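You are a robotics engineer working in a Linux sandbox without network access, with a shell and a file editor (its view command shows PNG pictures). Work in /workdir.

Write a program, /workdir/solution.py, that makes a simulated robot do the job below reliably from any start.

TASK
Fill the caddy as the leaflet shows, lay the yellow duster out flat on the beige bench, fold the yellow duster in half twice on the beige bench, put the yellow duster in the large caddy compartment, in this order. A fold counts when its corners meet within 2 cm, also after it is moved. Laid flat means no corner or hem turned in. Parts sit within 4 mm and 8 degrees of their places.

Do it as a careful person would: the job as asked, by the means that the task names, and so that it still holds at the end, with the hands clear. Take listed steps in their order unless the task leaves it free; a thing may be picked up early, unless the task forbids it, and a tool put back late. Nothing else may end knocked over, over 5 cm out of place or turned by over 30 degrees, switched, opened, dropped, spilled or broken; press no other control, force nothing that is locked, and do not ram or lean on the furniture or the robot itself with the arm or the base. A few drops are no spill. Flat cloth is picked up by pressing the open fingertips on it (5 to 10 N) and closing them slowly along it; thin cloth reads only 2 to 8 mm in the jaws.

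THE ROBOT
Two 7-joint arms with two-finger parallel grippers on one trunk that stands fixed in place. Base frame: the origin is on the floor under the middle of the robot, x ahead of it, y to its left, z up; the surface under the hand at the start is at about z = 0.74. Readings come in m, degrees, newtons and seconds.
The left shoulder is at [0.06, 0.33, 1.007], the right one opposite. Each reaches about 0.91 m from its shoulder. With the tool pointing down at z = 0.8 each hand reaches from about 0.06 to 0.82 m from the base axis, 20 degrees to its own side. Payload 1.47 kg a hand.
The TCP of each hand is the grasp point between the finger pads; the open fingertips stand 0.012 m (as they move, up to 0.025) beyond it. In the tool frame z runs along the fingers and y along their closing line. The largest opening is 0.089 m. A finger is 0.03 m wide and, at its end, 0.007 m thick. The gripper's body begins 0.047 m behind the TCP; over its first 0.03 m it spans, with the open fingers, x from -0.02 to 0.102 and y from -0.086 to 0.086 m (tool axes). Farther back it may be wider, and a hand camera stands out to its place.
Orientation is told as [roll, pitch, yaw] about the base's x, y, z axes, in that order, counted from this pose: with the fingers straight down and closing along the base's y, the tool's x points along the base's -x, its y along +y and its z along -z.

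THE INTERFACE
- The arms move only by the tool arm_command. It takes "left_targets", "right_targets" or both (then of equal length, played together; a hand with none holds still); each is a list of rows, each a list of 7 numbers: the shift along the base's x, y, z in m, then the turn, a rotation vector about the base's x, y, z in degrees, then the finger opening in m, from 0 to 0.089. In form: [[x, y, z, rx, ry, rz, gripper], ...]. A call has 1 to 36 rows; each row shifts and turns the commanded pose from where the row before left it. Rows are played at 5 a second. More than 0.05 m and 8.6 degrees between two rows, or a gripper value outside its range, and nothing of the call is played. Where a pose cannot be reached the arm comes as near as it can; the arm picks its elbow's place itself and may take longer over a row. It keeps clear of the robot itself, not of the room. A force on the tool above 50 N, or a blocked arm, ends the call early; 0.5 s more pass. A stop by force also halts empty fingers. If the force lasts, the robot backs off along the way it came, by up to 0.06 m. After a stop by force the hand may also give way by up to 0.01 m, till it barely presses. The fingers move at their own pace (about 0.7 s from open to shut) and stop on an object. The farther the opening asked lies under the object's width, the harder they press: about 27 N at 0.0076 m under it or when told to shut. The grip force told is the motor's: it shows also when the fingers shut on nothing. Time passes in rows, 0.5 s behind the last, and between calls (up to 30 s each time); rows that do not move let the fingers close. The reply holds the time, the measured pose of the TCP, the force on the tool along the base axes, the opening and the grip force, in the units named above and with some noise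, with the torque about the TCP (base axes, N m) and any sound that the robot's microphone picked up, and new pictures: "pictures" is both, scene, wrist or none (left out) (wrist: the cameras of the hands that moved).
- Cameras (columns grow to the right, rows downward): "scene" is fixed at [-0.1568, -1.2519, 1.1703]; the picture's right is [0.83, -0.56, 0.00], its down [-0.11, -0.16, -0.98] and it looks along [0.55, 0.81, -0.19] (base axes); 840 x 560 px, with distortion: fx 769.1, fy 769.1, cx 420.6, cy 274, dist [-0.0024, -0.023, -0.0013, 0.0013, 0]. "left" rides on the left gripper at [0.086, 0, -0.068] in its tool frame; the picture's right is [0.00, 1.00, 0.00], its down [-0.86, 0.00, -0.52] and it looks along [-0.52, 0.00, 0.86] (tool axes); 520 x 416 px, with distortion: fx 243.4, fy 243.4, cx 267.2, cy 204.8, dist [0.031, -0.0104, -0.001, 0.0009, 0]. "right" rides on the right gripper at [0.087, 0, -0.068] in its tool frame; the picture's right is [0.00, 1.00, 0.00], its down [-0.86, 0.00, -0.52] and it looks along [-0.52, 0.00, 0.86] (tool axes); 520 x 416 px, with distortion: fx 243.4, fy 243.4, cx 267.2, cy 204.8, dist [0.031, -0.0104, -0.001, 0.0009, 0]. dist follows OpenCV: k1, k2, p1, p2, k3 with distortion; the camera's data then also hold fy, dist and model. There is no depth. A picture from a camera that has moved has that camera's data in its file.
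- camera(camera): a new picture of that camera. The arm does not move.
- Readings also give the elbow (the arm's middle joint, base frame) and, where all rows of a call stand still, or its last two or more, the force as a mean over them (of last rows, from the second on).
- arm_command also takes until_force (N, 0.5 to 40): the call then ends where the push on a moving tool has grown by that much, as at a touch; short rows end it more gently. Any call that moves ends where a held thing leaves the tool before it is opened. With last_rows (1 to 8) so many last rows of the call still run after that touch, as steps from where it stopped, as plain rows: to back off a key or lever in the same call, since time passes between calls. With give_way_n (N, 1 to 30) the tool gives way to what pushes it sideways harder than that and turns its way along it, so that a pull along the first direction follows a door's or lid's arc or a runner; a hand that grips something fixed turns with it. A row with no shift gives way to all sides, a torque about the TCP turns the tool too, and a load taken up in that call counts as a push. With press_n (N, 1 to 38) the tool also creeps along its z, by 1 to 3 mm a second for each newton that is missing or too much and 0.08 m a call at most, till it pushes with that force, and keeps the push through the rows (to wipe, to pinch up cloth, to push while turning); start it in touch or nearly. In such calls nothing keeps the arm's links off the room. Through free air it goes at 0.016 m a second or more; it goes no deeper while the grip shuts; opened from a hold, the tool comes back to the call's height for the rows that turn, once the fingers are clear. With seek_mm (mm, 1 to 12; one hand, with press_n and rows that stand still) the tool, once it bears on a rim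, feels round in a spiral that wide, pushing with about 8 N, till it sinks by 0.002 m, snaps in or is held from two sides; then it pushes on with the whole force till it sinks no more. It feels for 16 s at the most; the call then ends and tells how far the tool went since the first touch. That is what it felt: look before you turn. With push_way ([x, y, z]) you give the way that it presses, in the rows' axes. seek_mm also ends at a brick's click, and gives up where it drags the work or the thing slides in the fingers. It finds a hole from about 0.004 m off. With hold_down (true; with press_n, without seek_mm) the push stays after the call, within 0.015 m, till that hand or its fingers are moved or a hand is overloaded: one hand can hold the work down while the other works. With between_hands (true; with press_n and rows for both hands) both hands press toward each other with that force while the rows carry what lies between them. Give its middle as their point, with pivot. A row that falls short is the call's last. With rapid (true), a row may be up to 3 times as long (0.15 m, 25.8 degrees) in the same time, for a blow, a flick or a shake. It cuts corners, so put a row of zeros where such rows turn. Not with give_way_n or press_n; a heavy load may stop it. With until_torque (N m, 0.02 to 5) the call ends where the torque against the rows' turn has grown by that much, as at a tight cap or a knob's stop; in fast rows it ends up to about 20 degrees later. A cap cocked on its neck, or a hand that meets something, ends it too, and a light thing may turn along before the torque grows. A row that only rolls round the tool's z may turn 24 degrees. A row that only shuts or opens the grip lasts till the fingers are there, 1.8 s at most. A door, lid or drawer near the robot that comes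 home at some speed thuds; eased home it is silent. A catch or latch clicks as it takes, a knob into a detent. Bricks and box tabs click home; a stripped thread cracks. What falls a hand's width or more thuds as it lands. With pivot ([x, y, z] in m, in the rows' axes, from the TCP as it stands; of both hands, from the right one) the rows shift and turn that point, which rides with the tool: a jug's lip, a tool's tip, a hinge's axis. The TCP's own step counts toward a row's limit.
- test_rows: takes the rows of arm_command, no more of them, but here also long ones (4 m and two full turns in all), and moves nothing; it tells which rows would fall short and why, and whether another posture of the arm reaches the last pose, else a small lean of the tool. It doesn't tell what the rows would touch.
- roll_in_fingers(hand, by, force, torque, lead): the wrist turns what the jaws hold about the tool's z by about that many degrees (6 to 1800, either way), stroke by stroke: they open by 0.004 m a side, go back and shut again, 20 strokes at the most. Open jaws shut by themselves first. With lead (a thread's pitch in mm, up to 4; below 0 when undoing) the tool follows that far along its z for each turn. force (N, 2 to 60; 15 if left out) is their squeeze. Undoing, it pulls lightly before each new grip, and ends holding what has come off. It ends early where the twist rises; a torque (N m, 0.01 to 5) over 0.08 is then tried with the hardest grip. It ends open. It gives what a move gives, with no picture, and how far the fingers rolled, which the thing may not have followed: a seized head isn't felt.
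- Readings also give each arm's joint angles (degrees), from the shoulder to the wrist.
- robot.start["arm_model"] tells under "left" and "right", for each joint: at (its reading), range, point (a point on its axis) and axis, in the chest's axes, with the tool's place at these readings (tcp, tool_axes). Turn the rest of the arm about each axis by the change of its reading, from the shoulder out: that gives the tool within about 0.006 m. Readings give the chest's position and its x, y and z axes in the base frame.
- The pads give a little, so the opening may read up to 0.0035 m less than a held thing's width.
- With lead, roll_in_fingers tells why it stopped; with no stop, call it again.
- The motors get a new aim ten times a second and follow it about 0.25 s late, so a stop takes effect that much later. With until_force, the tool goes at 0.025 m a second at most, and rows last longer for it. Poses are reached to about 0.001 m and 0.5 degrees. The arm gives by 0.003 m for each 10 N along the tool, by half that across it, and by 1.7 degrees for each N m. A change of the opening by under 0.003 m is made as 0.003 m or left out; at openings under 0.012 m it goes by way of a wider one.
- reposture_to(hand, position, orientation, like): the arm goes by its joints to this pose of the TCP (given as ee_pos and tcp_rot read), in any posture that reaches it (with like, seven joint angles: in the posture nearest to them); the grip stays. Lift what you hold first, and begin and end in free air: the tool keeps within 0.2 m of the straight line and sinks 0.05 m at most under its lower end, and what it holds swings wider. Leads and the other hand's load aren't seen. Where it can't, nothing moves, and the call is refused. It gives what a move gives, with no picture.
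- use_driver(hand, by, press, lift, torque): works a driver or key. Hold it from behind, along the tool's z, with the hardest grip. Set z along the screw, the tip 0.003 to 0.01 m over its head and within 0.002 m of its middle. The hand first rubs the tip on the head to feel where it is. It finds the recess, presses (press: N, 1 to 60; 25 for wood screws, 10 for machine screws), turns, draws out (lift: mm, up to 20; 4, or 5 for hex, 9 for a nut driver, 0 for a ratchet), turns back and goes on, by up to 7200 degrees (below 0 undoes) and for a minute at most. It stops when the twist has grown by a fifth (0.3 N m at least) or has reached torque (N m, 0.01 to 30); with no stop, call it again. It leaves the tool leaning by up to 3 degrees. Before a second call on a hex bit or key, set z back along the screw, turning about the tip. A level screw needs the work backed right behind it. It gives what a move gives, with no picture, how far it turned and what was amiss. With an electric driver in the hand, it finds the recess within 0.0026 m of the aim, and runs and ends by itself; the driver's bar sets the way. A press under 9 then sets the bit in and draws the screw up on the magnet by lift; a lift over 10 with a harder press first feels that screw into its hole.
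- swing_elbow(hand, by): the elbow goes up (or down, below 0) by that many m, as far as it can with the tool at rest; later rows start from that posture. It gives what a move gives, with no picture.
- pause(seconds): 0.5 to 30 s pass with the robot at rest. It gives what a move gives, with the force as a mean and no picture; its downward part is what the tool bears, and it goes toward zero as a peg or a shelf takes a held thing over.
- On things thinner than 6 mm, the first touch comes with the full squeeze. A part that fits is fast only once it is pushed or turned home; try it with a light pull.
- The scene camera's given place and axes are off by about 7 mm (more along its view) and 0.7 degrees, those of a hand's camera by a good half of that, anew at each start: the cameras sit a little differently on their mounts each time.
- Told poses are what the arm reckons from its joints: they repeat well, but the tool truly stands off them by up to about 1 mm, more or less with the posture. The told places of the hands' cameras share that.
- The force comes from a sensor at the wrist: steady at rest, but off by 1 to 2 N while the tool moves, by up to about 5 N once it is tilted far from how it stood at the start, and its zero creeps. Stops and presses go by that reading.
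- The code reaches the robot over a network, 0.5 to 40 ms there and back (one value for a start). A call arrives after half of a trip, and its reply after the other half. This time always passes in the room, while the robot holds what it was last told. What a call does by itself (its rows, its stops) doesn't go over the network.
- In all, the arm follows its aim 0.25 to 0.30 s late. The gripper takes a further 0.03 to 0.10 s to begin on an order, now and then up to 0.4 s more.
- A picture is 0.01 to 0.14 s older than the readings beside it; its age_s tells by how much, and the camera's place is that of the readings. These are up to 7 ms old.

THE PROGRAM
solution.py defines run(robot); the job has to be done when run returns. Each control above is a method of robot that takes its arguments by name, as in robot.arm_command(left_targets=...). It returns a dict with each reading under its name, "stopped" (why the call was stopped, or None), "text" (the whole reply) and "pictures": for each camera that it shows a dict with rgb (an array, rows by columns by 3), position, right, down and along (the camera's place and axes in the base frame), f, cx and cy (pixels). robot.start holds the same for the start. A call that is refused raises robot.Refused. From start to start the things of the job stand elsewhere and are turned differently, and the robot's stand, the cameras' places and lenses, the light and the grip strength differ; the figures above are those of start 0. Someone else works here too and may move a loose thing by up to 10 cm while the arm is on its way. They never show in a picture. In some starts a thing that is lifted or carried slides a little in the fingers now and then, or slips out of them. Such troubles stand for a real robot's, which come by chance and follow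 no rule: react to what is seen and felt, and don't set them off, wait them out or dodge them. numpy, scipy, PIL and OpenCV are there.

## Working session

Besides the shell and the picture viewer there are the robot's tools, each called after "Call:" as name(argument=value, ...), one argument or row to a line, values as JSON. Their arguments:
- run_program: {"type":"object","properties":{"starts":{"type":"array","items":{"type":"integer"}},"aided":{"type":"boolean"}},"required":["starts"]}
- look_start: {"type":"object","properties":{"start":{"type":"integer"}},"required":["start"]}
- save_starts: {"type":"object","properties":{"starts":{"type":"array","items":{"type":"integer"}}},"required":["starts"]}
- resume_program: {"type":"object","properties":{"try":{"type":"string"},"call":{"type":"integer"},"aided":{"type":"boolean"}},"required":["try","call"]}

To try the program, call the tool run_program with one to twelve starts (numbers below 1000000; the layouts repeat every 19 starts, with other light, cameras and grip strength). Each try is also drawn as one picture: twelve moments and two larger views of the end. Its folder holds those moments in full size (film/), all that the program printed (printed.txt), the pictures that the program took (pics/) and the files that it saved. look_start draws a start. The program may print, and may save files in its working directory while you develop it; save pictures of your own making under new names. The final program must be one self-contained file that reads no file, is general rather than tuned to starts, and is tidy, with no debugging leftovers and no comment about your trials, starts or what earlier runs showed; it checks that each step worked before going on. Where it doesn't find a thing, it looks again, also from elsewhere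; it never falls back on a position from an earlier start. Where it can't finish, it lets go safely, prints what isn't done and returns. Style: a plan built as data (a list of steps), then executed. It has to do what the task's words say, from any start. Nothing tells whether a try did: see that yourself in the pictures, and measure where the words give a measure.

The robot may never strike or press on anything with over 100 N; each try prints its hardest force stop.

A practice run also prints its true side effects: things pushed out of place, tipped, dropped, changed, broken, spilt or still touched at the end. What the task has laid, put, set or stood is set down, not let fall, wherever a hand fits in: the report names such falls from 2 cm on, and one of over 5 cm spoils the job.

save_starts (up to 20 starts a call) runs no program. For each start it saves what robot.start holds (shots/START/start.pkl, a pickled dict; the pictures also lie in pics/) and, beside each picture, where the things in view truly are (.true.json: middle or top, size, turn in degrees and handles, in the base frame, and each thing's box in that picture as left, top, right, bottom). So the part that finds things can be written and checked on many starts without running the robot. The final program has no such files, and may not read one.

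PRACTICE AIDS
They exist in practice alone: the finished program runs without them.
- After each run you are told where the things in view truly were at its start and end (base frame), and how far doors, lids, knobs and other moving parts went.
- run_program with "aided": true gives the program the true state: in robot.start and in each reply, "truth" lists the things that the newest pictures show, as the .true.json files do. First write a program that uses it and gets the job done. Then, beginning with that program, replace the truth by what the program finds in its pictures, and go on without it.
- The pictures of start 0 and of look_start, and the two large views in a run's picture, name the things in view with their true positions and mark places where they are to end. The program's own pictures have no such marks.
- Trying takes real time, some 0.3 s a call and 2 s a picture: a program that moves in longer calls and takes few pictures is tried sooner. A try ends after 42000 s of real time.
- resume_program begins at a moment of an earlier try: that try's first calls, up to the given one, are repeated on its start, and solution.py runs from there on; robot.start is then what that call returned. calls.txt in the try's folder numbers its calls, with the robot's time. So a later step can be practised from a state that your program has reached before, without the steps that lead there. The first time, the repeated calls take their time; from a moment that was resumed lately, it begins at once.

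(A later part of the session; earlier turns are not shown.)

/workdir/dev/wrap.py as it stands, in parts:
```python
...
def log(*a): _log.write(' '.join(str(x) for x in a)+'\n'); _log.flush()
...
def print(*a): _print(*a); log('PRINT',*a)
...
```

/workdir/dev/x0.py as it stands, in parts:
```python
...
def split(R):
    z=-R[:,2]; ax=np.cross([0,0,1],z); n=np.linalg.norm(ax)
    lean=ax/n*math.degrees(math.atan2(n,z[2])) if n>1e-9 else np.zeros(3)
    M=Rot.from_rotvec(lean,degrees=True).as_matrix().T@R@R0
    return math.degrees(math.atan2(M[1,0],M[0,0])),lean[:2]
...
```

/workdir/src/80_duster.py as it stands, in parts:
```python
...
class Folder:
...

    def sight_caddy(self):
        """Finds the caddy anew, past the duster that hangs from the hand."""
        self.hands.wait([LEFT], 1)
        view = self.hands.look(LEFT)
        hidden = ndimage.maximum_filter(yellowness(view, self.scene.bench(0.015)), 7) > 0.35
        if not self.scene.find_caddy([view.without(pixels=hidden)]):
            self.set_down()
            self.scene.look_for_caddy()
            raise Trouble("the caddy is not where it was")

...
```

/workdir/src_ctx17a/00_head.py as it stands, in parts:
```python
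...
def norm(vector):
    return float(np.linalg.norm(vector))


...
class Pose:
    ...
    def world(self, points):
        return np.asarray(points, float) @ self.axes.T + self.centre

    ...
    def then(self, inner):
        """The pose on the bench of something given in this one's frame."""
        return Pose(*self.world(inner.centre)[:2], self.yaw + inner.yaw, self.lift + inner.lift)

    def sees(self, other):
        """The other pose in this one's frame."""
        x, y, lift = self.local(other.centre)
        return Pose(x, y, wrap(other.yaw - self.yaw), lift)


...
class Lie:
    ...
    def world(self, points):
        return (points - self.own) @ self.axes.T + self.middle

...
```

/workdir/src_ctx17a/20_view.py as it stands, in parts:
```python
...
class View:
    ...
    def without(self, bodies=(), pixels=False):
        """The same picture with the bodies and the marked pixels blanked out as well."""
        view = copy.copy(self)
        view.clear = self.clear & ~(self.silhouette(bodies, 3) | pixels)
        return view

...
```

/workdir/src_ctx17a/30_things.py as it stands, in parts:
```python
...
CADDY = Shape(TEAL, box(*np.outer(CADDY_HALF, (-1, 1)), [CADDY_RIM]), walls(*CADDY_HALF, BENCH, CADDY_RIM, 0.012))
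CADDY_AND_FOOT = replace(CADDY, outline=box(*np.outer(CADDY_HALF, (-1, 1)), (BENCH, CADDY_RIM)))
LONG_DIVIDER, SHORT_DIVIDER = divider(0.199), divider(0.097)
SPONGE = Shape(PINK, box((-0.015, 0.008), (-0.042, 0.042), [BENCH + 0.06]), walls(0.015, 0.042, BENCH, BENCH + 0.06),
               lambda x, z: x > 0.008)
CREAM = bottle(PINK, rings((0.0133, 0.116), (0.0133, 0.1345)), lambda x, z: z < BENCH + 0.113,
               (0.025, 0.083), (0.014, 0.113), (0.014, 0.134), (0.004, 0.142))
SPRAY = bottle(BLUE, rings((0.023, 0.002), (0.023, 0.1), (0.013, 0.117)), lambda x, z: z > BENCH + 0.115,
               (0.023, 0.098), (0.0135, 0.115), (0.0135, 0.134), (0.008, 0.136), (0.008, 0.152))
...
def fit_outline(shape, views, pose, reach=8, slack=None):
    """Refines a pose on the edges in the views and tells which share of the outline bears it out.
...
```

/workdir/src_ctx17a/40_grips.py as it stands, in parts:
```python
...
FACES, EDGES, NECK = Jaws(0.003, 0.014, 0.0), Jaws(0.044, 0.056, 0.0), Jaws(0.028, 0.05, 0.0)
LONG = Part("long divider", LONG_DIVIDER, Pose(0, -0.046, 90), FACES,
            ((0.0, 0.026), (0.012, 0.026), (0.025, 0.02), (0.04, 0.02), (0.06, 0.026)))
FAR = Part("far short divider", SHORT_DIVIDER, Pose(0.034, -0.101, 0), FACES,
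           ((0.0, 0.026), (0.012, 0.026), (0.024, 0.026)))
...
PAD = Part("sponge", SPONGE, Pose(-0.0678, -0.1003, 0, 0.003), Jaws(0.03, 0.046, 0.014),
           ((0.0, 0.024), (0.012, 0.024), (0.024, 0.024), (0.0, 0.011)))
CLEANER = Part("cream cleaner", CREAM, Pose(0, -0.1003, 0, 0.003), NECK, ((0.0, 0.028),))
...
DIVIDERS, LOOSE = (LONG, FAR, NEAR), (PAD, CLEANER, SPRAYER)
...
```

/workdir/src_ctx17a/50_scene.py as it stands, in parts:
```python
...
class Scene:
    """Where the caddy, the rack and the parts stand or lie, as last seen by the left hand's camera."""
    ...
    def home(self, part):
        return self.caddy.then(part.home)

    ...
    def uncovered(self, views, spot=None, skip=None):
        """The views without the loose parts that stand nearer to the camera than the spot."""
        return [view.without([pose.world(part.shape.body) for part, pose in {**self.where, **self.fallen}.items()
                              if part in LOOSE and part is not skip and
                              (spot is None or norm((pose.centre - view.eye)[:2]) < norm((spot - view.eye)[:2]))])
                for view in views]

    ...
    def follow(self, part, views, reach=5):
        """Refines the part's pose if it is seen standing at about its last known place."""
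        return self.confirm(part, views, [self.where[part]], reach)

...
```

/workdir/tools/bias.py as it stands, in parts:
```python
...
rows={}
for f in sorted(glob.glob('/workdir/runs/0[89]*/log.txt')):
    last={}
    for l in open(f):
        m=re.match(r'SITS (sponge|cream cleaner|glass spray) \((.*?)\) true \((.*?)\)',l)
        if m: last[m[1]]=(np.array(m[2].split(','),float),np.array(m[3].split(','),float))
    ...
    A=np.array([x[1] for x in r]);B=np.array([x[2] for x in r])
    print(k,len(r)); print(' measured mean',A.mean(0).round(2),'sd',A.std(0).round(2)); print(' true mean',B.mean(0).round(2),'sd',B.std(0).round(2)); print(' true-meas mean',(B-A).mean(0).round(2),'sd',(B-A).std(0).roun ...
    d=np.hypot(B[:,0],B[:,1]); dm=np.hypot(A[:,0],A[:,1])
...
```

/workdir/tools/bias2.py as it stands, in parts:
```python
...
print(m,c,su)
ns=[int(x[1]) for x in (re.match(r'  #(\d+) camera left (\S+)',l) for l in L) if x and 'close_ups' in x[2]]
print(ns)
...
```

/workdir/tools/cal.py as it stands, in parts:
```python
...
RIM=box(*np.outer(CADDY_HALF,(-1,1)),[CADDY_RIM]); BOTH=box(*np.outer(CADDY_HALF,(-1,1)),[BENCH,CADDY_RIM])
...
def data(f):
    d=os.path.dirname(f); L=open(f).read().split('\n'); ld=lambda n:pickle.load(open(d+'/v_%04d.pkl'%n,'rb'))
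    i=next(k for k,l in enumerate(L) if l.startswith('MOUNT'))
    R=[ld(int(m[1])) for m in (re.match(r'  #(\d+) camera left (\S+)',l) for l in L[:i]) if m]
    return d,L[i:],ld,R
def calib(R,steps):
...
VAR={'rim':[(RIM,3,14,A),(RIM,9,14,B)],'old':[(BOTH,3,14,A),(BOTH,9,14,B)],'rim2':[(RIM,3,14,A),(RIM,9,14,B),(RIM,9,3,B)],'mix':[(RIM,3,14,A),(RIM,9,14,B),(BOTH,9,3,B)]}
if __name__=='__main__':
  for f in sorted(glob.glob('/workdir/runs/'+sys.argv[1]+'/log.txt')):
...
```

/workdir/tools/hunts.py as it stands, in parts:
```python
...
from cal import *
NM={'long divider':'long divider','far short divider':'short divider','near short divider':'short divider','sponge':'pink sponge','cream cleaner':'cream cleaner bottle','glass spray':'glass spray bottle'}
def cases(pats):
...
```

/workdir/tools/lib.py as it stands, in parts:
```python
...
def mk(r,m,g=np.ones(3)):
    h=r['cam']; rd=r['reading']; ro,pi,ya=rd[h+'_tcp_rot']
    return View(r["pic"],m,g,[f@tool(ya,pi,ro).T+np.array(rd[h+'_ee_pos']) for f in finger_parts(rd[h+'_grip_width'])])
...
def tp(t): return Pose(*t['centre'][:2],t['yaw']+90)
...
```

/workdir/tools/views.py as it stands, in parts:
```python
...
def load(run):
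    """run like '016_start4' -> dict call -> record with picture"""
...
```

View /workdir/viz/m.png

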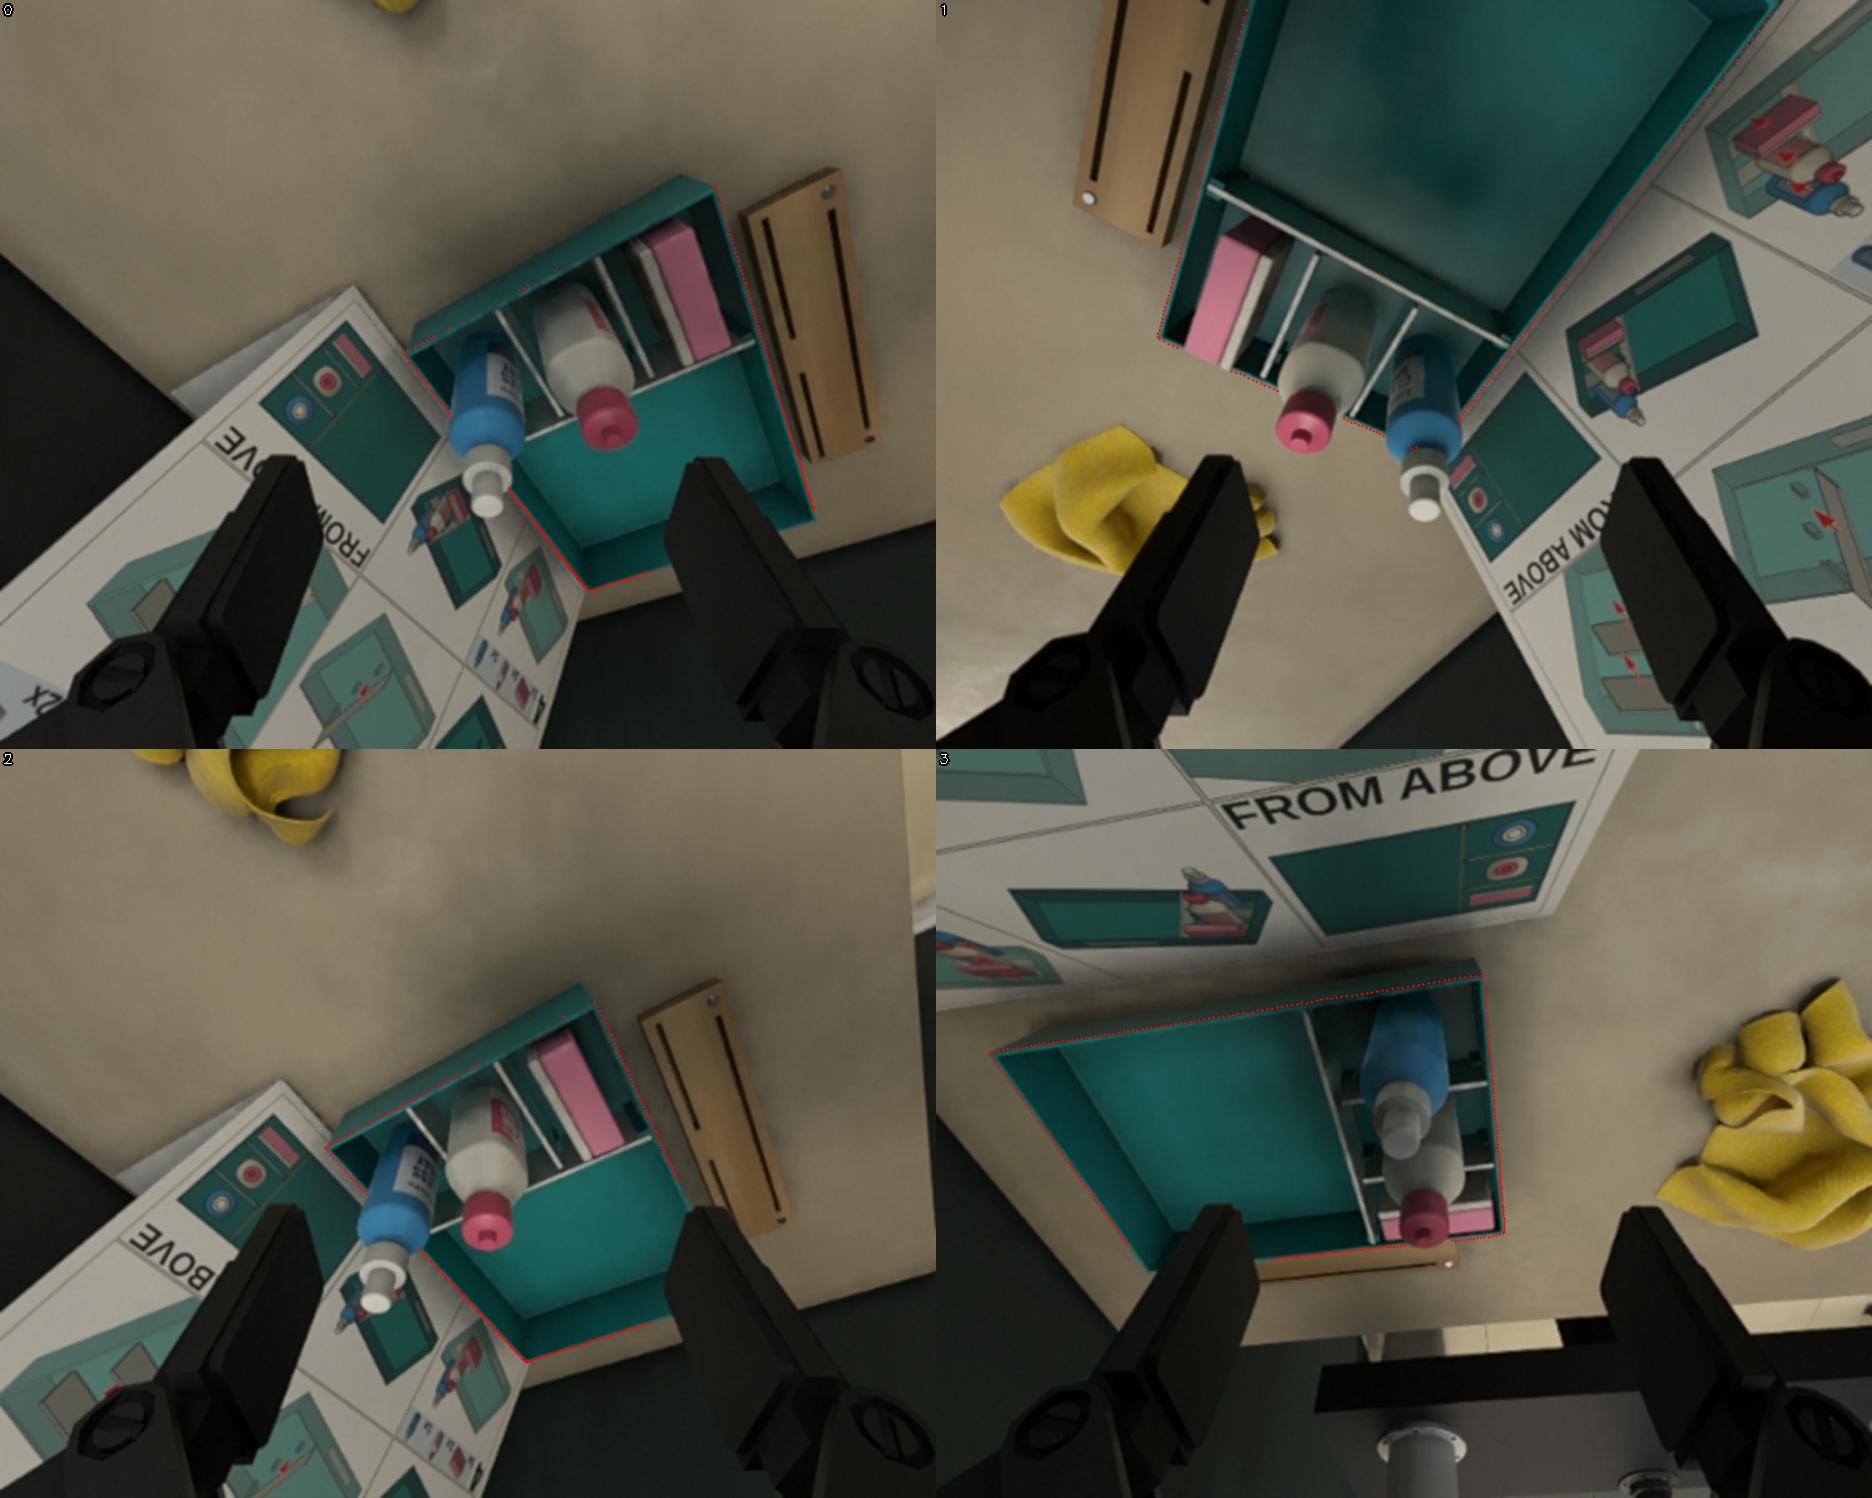

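```bash
cd /workdir && cat > tools/bias3.py <<'E'
from cal import *
from multiprocessing import Pool
def one(f):
    try:
        d,L,ld,R=data(f)
        m,g,c,su,V=calib(R,[(RIM,3,14,A),(BOTH,3,3,A),(RIM,9,14,A),(BOTH,9,3,A)])
    except Exception as e: return []
    out=[];cur=[];fresh=True
    for l in L:
        x=re.match(r'  #(\d+) camera left (\S+)',l)
        if x:
            if not fresh or 'close_ups' not in x[2]: cur=[]
            fresh=True
            if 'close_ups' in x[2]: cur.append(int(x[1]))
            if 'sight_caddy' in x[2]:
                r=ld(int(x[1])); t={t['name']:t for t in r['truth']}
                if 'caddy' in t: out.append((d,'sight',int(x[1])))
        s=re.match(r'SITS (sponge|cream cleaner|glass spray)',l)
        if s and cur:
            fresh=False
            part=next(p for p in LOOSE if p.name==s[1]); rs=[ld(n) for n in cur[-3:]]; T={t['name']:t for r in rs for t in r['truth']}
            vs=[mk(r,m,g) for r in rs]; sc=Scene(None); sc.caddy=tp(T['caddy'])
            for p,nm in zip((PAD,CLEANER,LOOSE[2]),('pink sponge','cream cleaner bottle','glass spray bottle')):
                if nm in T: sc.where[p]=replace(tp(T[nm]),lift=0.003)
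            true=sc.home(part).sees(sc.where[part])
            if norm(true.centre)>0.006: continue
            u=sc.uncovered(vs); sc.follow(part,vs,8)
            c1,_=fit_outline(CADDY,u,sc.caddy,5); c2,_=fit_outline(CADDY_AND_FOOT,u,c1,3)
            res=[c.then(part.home).sees(sc.where[part]) for c in (c1,c2)]
            out.append((d,part.name,cur[-1],len(vs),[[p.x*1e3,p.y*1e3] for p in (*res,true)]))
    return out
if __name__=='__main__':
    fs=sorted(glob.glob('/workdir/runs/0[89]*/log.txt'))
    with Pool(8) as P: res=sum(P.map(one,fs),[])
    pickle.dump(res,open('/tmp/bias3.pkl','wb'))
    for nm in ('sponge','cream cleaner','glass spray'):
        r=[x for x in res if x[1]==nm]; M=np.array([x[4] for x in r])
        print(nm,len(r))
        for k,lab in enumerate(('rim','both')): print('  ',lab,'true-meas',(M[:,2]-M[:,k]).mean(0).round(2),(M[:,2]-M[:,k]).std(0).round(2),'max',abs(M[:,2]-M[:,k]).max(0).round(2))
        print('   both-rim',(M[:,1]-M[:,0]).mean(0).round(2),(M[:,1]-M[:,0]).std(0).round(2))
        if nm=='glass spray':
            D=[]
            for d in sorted({x[0] for x in r}):
                q=[x for x in r if x[0]==d]
                if len(q)>=3: D.append(np.array(q[-3][4])-np.array(q[-2][4]))
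            D=np.array(D); print('   own-review',D.mean(0).round(2).tolist(),D.std(0).round(2).tolist())
    print([ (x[1],x[3],np.round(x[4],1).tolist()) for x in res if x[0].endswith('574') and x[1]=='glass spray'])
E
cd tools && nproc && time OMP_NUM_THREADS=1 OPENBLAS_NUM_THREADS=1 python bias3.py
```

```text
2
sponge 183
   rim true-meas [ 0.71 -0.16] [0.7  0.51] max [2.27 1.49]
   both true-meas [0.63 0.15] [0.7  0.51] max [2.35 1.65]
   both-rim [ 0.08 -0.31] [0.18 0.17]
cream cleaner 186
   rim true-meas [ 0.18 -0.24] [0.73 0.58] max [1.74 1.38]
   both true-meas [0.04 0.08] [0.72 0.58] max [1.54 1.43]
   both-rim [ 0.14 -0.32] [0.06 0.12]
glass spray 194
   rim true-meas [-0.05 -0.17] [0.72 0.77] max [2.54 3.14]
   both true-meas [-0.18  0.3 ] [0.7  0.71] max [2.56 2.  ]
   both-rim [ 0.13 -0.47] [0.08 0.38]
   own-review [[-0.28, 0.18], [-0.34, -0.28], [0.0, 0.0]] [[0.26, 0.47], [0.23, 0.36], [0.0, 0.0]]
[('glass spray', 2, [[0.2, -0.8], [0.2, -2.6], [-0.6, -3.9]]), ('glass spray', 3, [[0.3, -2.1], [0.5, -2.3], [-0.6, -3.9]]), ('glass spray', 3, [[0.3, -2.1], [0.6, -2.4], [-0.6, -3.9]])]
real	2m14.570s
user	4m22.521s
sys	0m2.513s
```

```bash
cd /workdir && cat > tools/bias4.py <<'E'
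from cal import *
from multiprocessing import Pool
SH={'pink sponge':SPONGE,'cream cleaner bottle':CREAM,'glass spray bottle':SPRAY,'long divider':LONG_DIVIDER,'short divider':SHORT_DIVIDER}
def prep(r,m,g):
    B=[];held=None
    for t in r['truth']:
        s=SH.get(t['name'])
        if s is None: continue
        lift=t['centre'][2]-s.middle[2]
        if lift>0.05: held=t['name']
        if lift>0.05 or 'divider' not in t['name']: B.append(replace(tp(t),lift=lift).world(s.body))
    return mk(r,m,g).without(B),held
def fits(vs,c):
    c1,s=fit_outline(CADDY,vs,c,5); c2,_=fit_outline(CADDY_AND_FOOT,vs,c1,3); return c1,c2
def one(f):
    try:
        d,L,ld,R=data(f)
        m,g,c,su,V=calib(R,[(RIM,3,14,A),(BOTH,3,3,A),(RIM,9,14,A),(BOTH,9,3,A)])
    except Exception as e: return []
    out=[];cur=[];ref=(c,c);key=None
    for l in L:
        x=re.match(r'  #(\d+) camera left (\S+)',l)
        if x and 'close_ups' in x[2]: cur.append(int(x[1]))
        elif x and 'sight_caddy' in x[2]:
            r=ld(int(x[1])); t={t['name']:t for t in r['truth']}
            if 'caddy' in t and key in (None,(t['caddy']['centre'],t['caddy']['yaw'])):
                v,held=prep(r,m,g); h={'pink sponge':PAD,'cream cleaner bottle':CLEANER,'glass spray bottle':LOOSE[2],'long divider':LONG}.get(held,CLEANER).home
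                P=[p.then(h) for p in (*fits([v],ref[0]),*ref,tp(t['caddy']))]
                out.append((d[-12:],held,[[p.x*1e3,p.y*1e3,p.yaw] for p in P]))
        if l.startswith('caddy') :
            if len(cur)==3:
                rs=[ld(n) for n in cur]; t={t['name']:t for r in rs for t in r['truth']}
                if 'caddy' in t: key=(t['caddy']['centre'],t['caddy']['yaw']); ref=fits([prep(r,m,g)[0] for r in rs],tp(t['caddy']))
            cur=[]
    return out
if __name__=='__main__':
    fs=sorted(glob.glob('/workdir/runs/0[89]*/log.txt'))
    with Pool(2) as P: res=sum(P.map(one,fs),[])
    pickle.dump(res,open('/tmp/bias4.pkl','wb'))
    for nm in SH:
        M=np.array([x[2] for x in res if x[1]==nm]); ref=(M[:,2]+M[:,3])/2
        print(nm,len(M))
        for k,lab in enumerate(('rim ','both')):
            E=M[:,k]-ref; T=M[:,k]-M[:,4]; print('  ',lab,'vs ref',E.mean(0).round(2),E.std(0).round(2),abs(E).max(0).round(2),'vs true',T.mean(0).round(2),T.std(0).round(2))
E
cd tools && time OMP_NUM_THREADS=1 OPENBLAS_NUM_THREADS=1 python bias4.py
```

```text
pink sponge 63
   rim  vs ref [ 0.04  0.1  -0.  ] [0.36 0.38 0.07] [0.92 1.59 0.39] vs true [ 0.33 -0.27  0.17] [0.78 0.59 0.32]
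   both vs ref [ 0.04  0.35 -0.04] [0.36 0.34 0.08] [0.92 1.59 0.39] vs true [ 0.33 -0.02  0.13] [0.78 0.54 0.31]
cream cleaner bottle 63
   rim  vs ref [ 0.    0.05 -0.05] [0.38 0.43 0.07] [1.72 1.31 0.27] vs true [ 0.26 -0.01  0.13] [0.81 0.84 0.32]
   both vs ref [ 0.03  0.21 -0.06] [0.39 0.39 0.08] [1.72 1.31 0.27] vs true [0.29 0.16 0.13] [0.8  0.75 0.32]
glass spray bottle 65
   rim  vs ref [0.32 0.01 0.06] [0.36 0.47 0.06] [1.17 2.43 0.29] vs true [0.45 0.12 0.23] [0.79 1.07 0.34]
   both vs ref [-0.68  0.1  -0.06] [1.01 0.35 0.13] [4.47 0.97 0.41] vs true [-0.54  0.22  0.12] [1.29 1.05 0.34]
long divider 70
   rim  vs ref [0.13 0.01 0.05] [0.87 0.62 0.22] [5.23 3.34 1.3 ] vs true [ 0.11 -1.49  0.06] [ 0.68 16.28  0.21]
   both vs ref [0.07 0.04 0.03] [0.77 0.55 0.22] [4.44 2.63 1.3 ] vs true [ 0.05 -1.46  0.04] [ 0.62 16.22  0.21]
short divider 117
   rim  vs ref [-0.01 -0.12  0.  ] [0.4  0.4  0.09] [1.53 1.65 0.48] vs true [ 0.03 -0.2   0.09] [0.73 0.6  0.27]
   both vs ref [-0.02  0.18  0.  ] [0.4  0.34 0.09] [1.55 1.65 0.48] vs true [0.03 0.1  0.09] [0.73 0.57 0.27]
real	2m15.201s
user	3m56.692s
sys	0m2.328s
```

```bash
cd /workdir && python - <<'E'
import pickle,numpy as np,glob,re
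res=pickle.load(open('/tmp/bias3.pkl','rb'))
for nm in ('sponge','cream cleaner','glass spray'):
    r=[x for x in res if x[1]==nm]; first={}
    for x in r: first.setdefault(x[0],x)
    M=np.array([x[4] for x in first.values()])
    for k in (0,1):
        d=np.linalg.norm(M[:,k],axis=1); print(nm,k,M[:,k].mean(0).round(2),[(t,int((d>t).sum())) for t in (1.8,2,2.2,2.5)],len(d))
for f in sorted(glob.glob('runs/0[6-9]*/log.txt')):
    L=open(f).read().split('\n'); prev=None;c=False
    for l in L:
        if 'correct' in l: c=True
        if l.startswith('SITS'):
            if c: print(f[5:17],prev[5:],'->',l.split(' (',1)[1]); c=False
            prev=l
E
```

```text
sponge 0 [-0.06  0.11] [(1.8, 7), (2, 5), (2.2, 3), (2.5, 1)] 62
sponge 1 [-0.12 -0.1 ] [(1.8, 8), (2, 5), (2.2, 3), (2.5, 1)] 62
cream cleaner 0 [0.09 0.49] [(1.8, 10), (2, 6), (2.2, 4), (2.5, 4)] 62
cream cleaner 1 [0.2  0.18] [(1.8, 8), (2, 5), (2.2, 4), (2.5, 4)] 62
glass spray 0 [-0.26  0.44] [(1.8, 17), (2, 16), (2.2, 15), (2.5, 14)] 60
glass spray 1 [-0.16 -0.29] [(1.8, 18), (2, 17), (2.2, 15), (2.5, 13)] 60
066_start153 cream cleaner (-4.2,-6.3,1.04) true (-4.0,-6.7,2.00) -> -0.2,1.3,1.03) true (0.0,0.3,1.00)
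066_start154 glass spray (-2.4,-1.8,6.98) true (-3.8,-1.7,7.00) -> 0.5,-0.3,-0.05) true (-0.8,0.3,1.00)
067_start150 cream cleaner (2.2,2.9,-0.08) true (1.7,3.3,-1.00) -> 0.7,0.2,-1.07) true (0.7,0.3,-1.00)
067_start150 glass spray (0.6,-2.4,3.96) true (1.0,-1.5,4.00) -> 0.4,0.2,0.98) true (-0.0,0.5,0.00)
067_start151 cream cleaner (0.2,2.7,-0.13) true (0.6,2.2,0.00) -> -0.1,-0.1,-0.11) true (-0.5,-0.7,0.00)
067_start152 glass spray (-3.3,-0.5,2.82) true (-2.8,0.3,3.00) -> -0.1,0.2,-0.16) true (0.2,0.3,0.00)
067_start157 sponge (3.3,3.6,0.47) true (3.1,3.4,0.00) -> -1.1,0.2,-0.16) true (-1.0,-0.5,0.00)
084_start401 glass spray (-4.1,-0.8,2.55) true (-3.8,0.3,2.00) -> 0.2,0.0,0.56) true (0.2,1.3,0.00)
084_start402 glass spray (0.6,16.1,-3.12) true (0.8,17.1,-4.00) -> -0.3,-0.2,-1.13) true (-0.5,0.1,-1.00)
084_start403 sponge (-1.2,-2.0,0.55) true (1.0,-2.5,1.00) -> -0.8,-0.6,0.59) true (1.0,-0.6,1.00)
084_start403 glass spray (-2.2,-1.4,0.50) true (-1.5,0.1,1.00) -> 0.9,-0.6,-0.51) true (1.5,1.1,0.00)
084_start405 cream cleaner (2.0,-0.3,4.56) true (2.8,-0.7,5.00) -> 1.0,-0.1,-0.47) true (1.8,-0.7,0.00)
084_start405 glass spray (1.2,-3.9,2.57) true (2.0,-3.5,2.00) -> -0.0,0.9,0.57) true (0.9,1.5,-1.00)
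084_start406 glass spray (-5.2,-0.8,0.86) true (-6.3,0.1,1.00) -> 1.0,-0.5,0.86) true (-0.2,0.9,0.00)
087_start418 glass spray (-4.1,-0.8,-0.85) true (-4.8,-0.7,-2.00) -> 0.3,-0.3,0.16) true (0.2,0.3,-2.00)
087_start429 cream cleaner (-0.0,4.0,0.04) true (-1.0,3.3,-1.00) -> 1.2,1.6,-0.94) true (0.0,1.3,-2.00)
087_start430 glass spray (-4.2,0.2,-1.52) true (-3.8,1.3,-2.00) -> 0.9,-0.0,0.46) true (1.2,1.3,0.00)
087_start431 sponge (0.8,-5.0,-0.04) true (0.8,-5.7,0.00) -> -1.7,1.0,0.02) true (-0.2,0.3,0.00)
087_start431 glass spray (-2.6,-0.3,1.56) true (-1.8,0.3,2.00) -> 0.7,-0.4,-0.42) true (1.2,0.3,0.00)
087_start433 glass spray (-7.7,0.4,-1.27) true (-7.8,0.3,-3.00) -> -0.4,0.2,-0.29) true (0.2,0.3,-2.00)
087_start434 glass spray (-3.0,-1.6,-0.07) true (-2.8,-1.7,-1.00) -> 0.1,-0.5,-0.10) true (0.2,0.3,-1.00)
087_start436 glass spray (2.5,1.1,-0.80) true (1.1,0.6,-2.00) -> -0.2,-0.7,0.20) true (-1.0,-0.3,-1.00)
089_start508 glass spray (-2.7,-0.2,1.38) true (-2.1,1.4,2.00) -> -0.6,-0.1,1.37) true (1.0,0.5,2.00)
089_start511 glass spray (-2.0,-1.9,2.64) true (-2.2,-0.5,1.00) -> 0.2,-0.1,-0.36) true (0.7,0.6,-1.00)
089_start513 glass spray (-3.3,-1.6,-1.60) true (-2.8,0.3,-2.00) -> -0.1,-0.7,-0.61) true (0.2,1.3,-1.00)
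089_start515 glass spray (-2.1,1.0,1.56) true (-2.8,1.3,2.00) -> 0.2,-0.1,0.55) true (0.2,-0.7,0.00)
089_start516 cream cleaner (-2.6,4.6,2.75) true (-2.7,5.3,3.00) -> 0.6,-0.1,0.74) true (0.3,0.3,0.00)
089_start517 glass spray (-5.3,-0.4,2.09) true (-6.6,-0.8,2.00) -> 0.2,0.4,0.09) true (-0.5,0.1,0.00)
089_start518 cream cleaner (-2.5,2.5,0.53) true (-1.0,3.3,1.00) -> 0.5,1.5,0.49) true (2.0,2.3,1.00)
089_start518 glass spray (2.4,0.7,1.49) true (3.2,2.3,1.00) -> 0.8,0.0,0.49) true (1.2,1.3,0.00)
089_start520 glass spray (-7.1,-1.2,3.36) true (-6.5,0.2,4.00) -> 0.4,0.4,0.34) true (0.5,1.1,0.00)
090_start527 cream cleaner (-2.1,12.8,-5.98) true (-3.0,14.3,-5.00) -> -0.1,0.2,0.06) true (-1.0,1.3,0.00)
090_start530 cream cleaner (1.9,3.8,0.98) true (1.7,4.3,1.00) -> 0.1,0.2,-0.03) true (-0.3,0.3,0.00)
093_start541 cream cleaner (-9.1,9.7,2.99) true (-9.6,9.5,2.00) -> 1.0,-0.0,-0.04) true (0.3,0.3,-1.00)
093_start554 glass spray (0.9,3.9,-3.83) true (1.5,3.1,-2.00) -> -0.2,-1.5,-0.82) true (0.4,-1.9,2.00)
097_start570 glass spray (1.0,2.3,-0.06) true (1.2,1.3,-1.00) -> -0.0,-0.2,-0.06) true (0.2,-1.7,-1.00)
```

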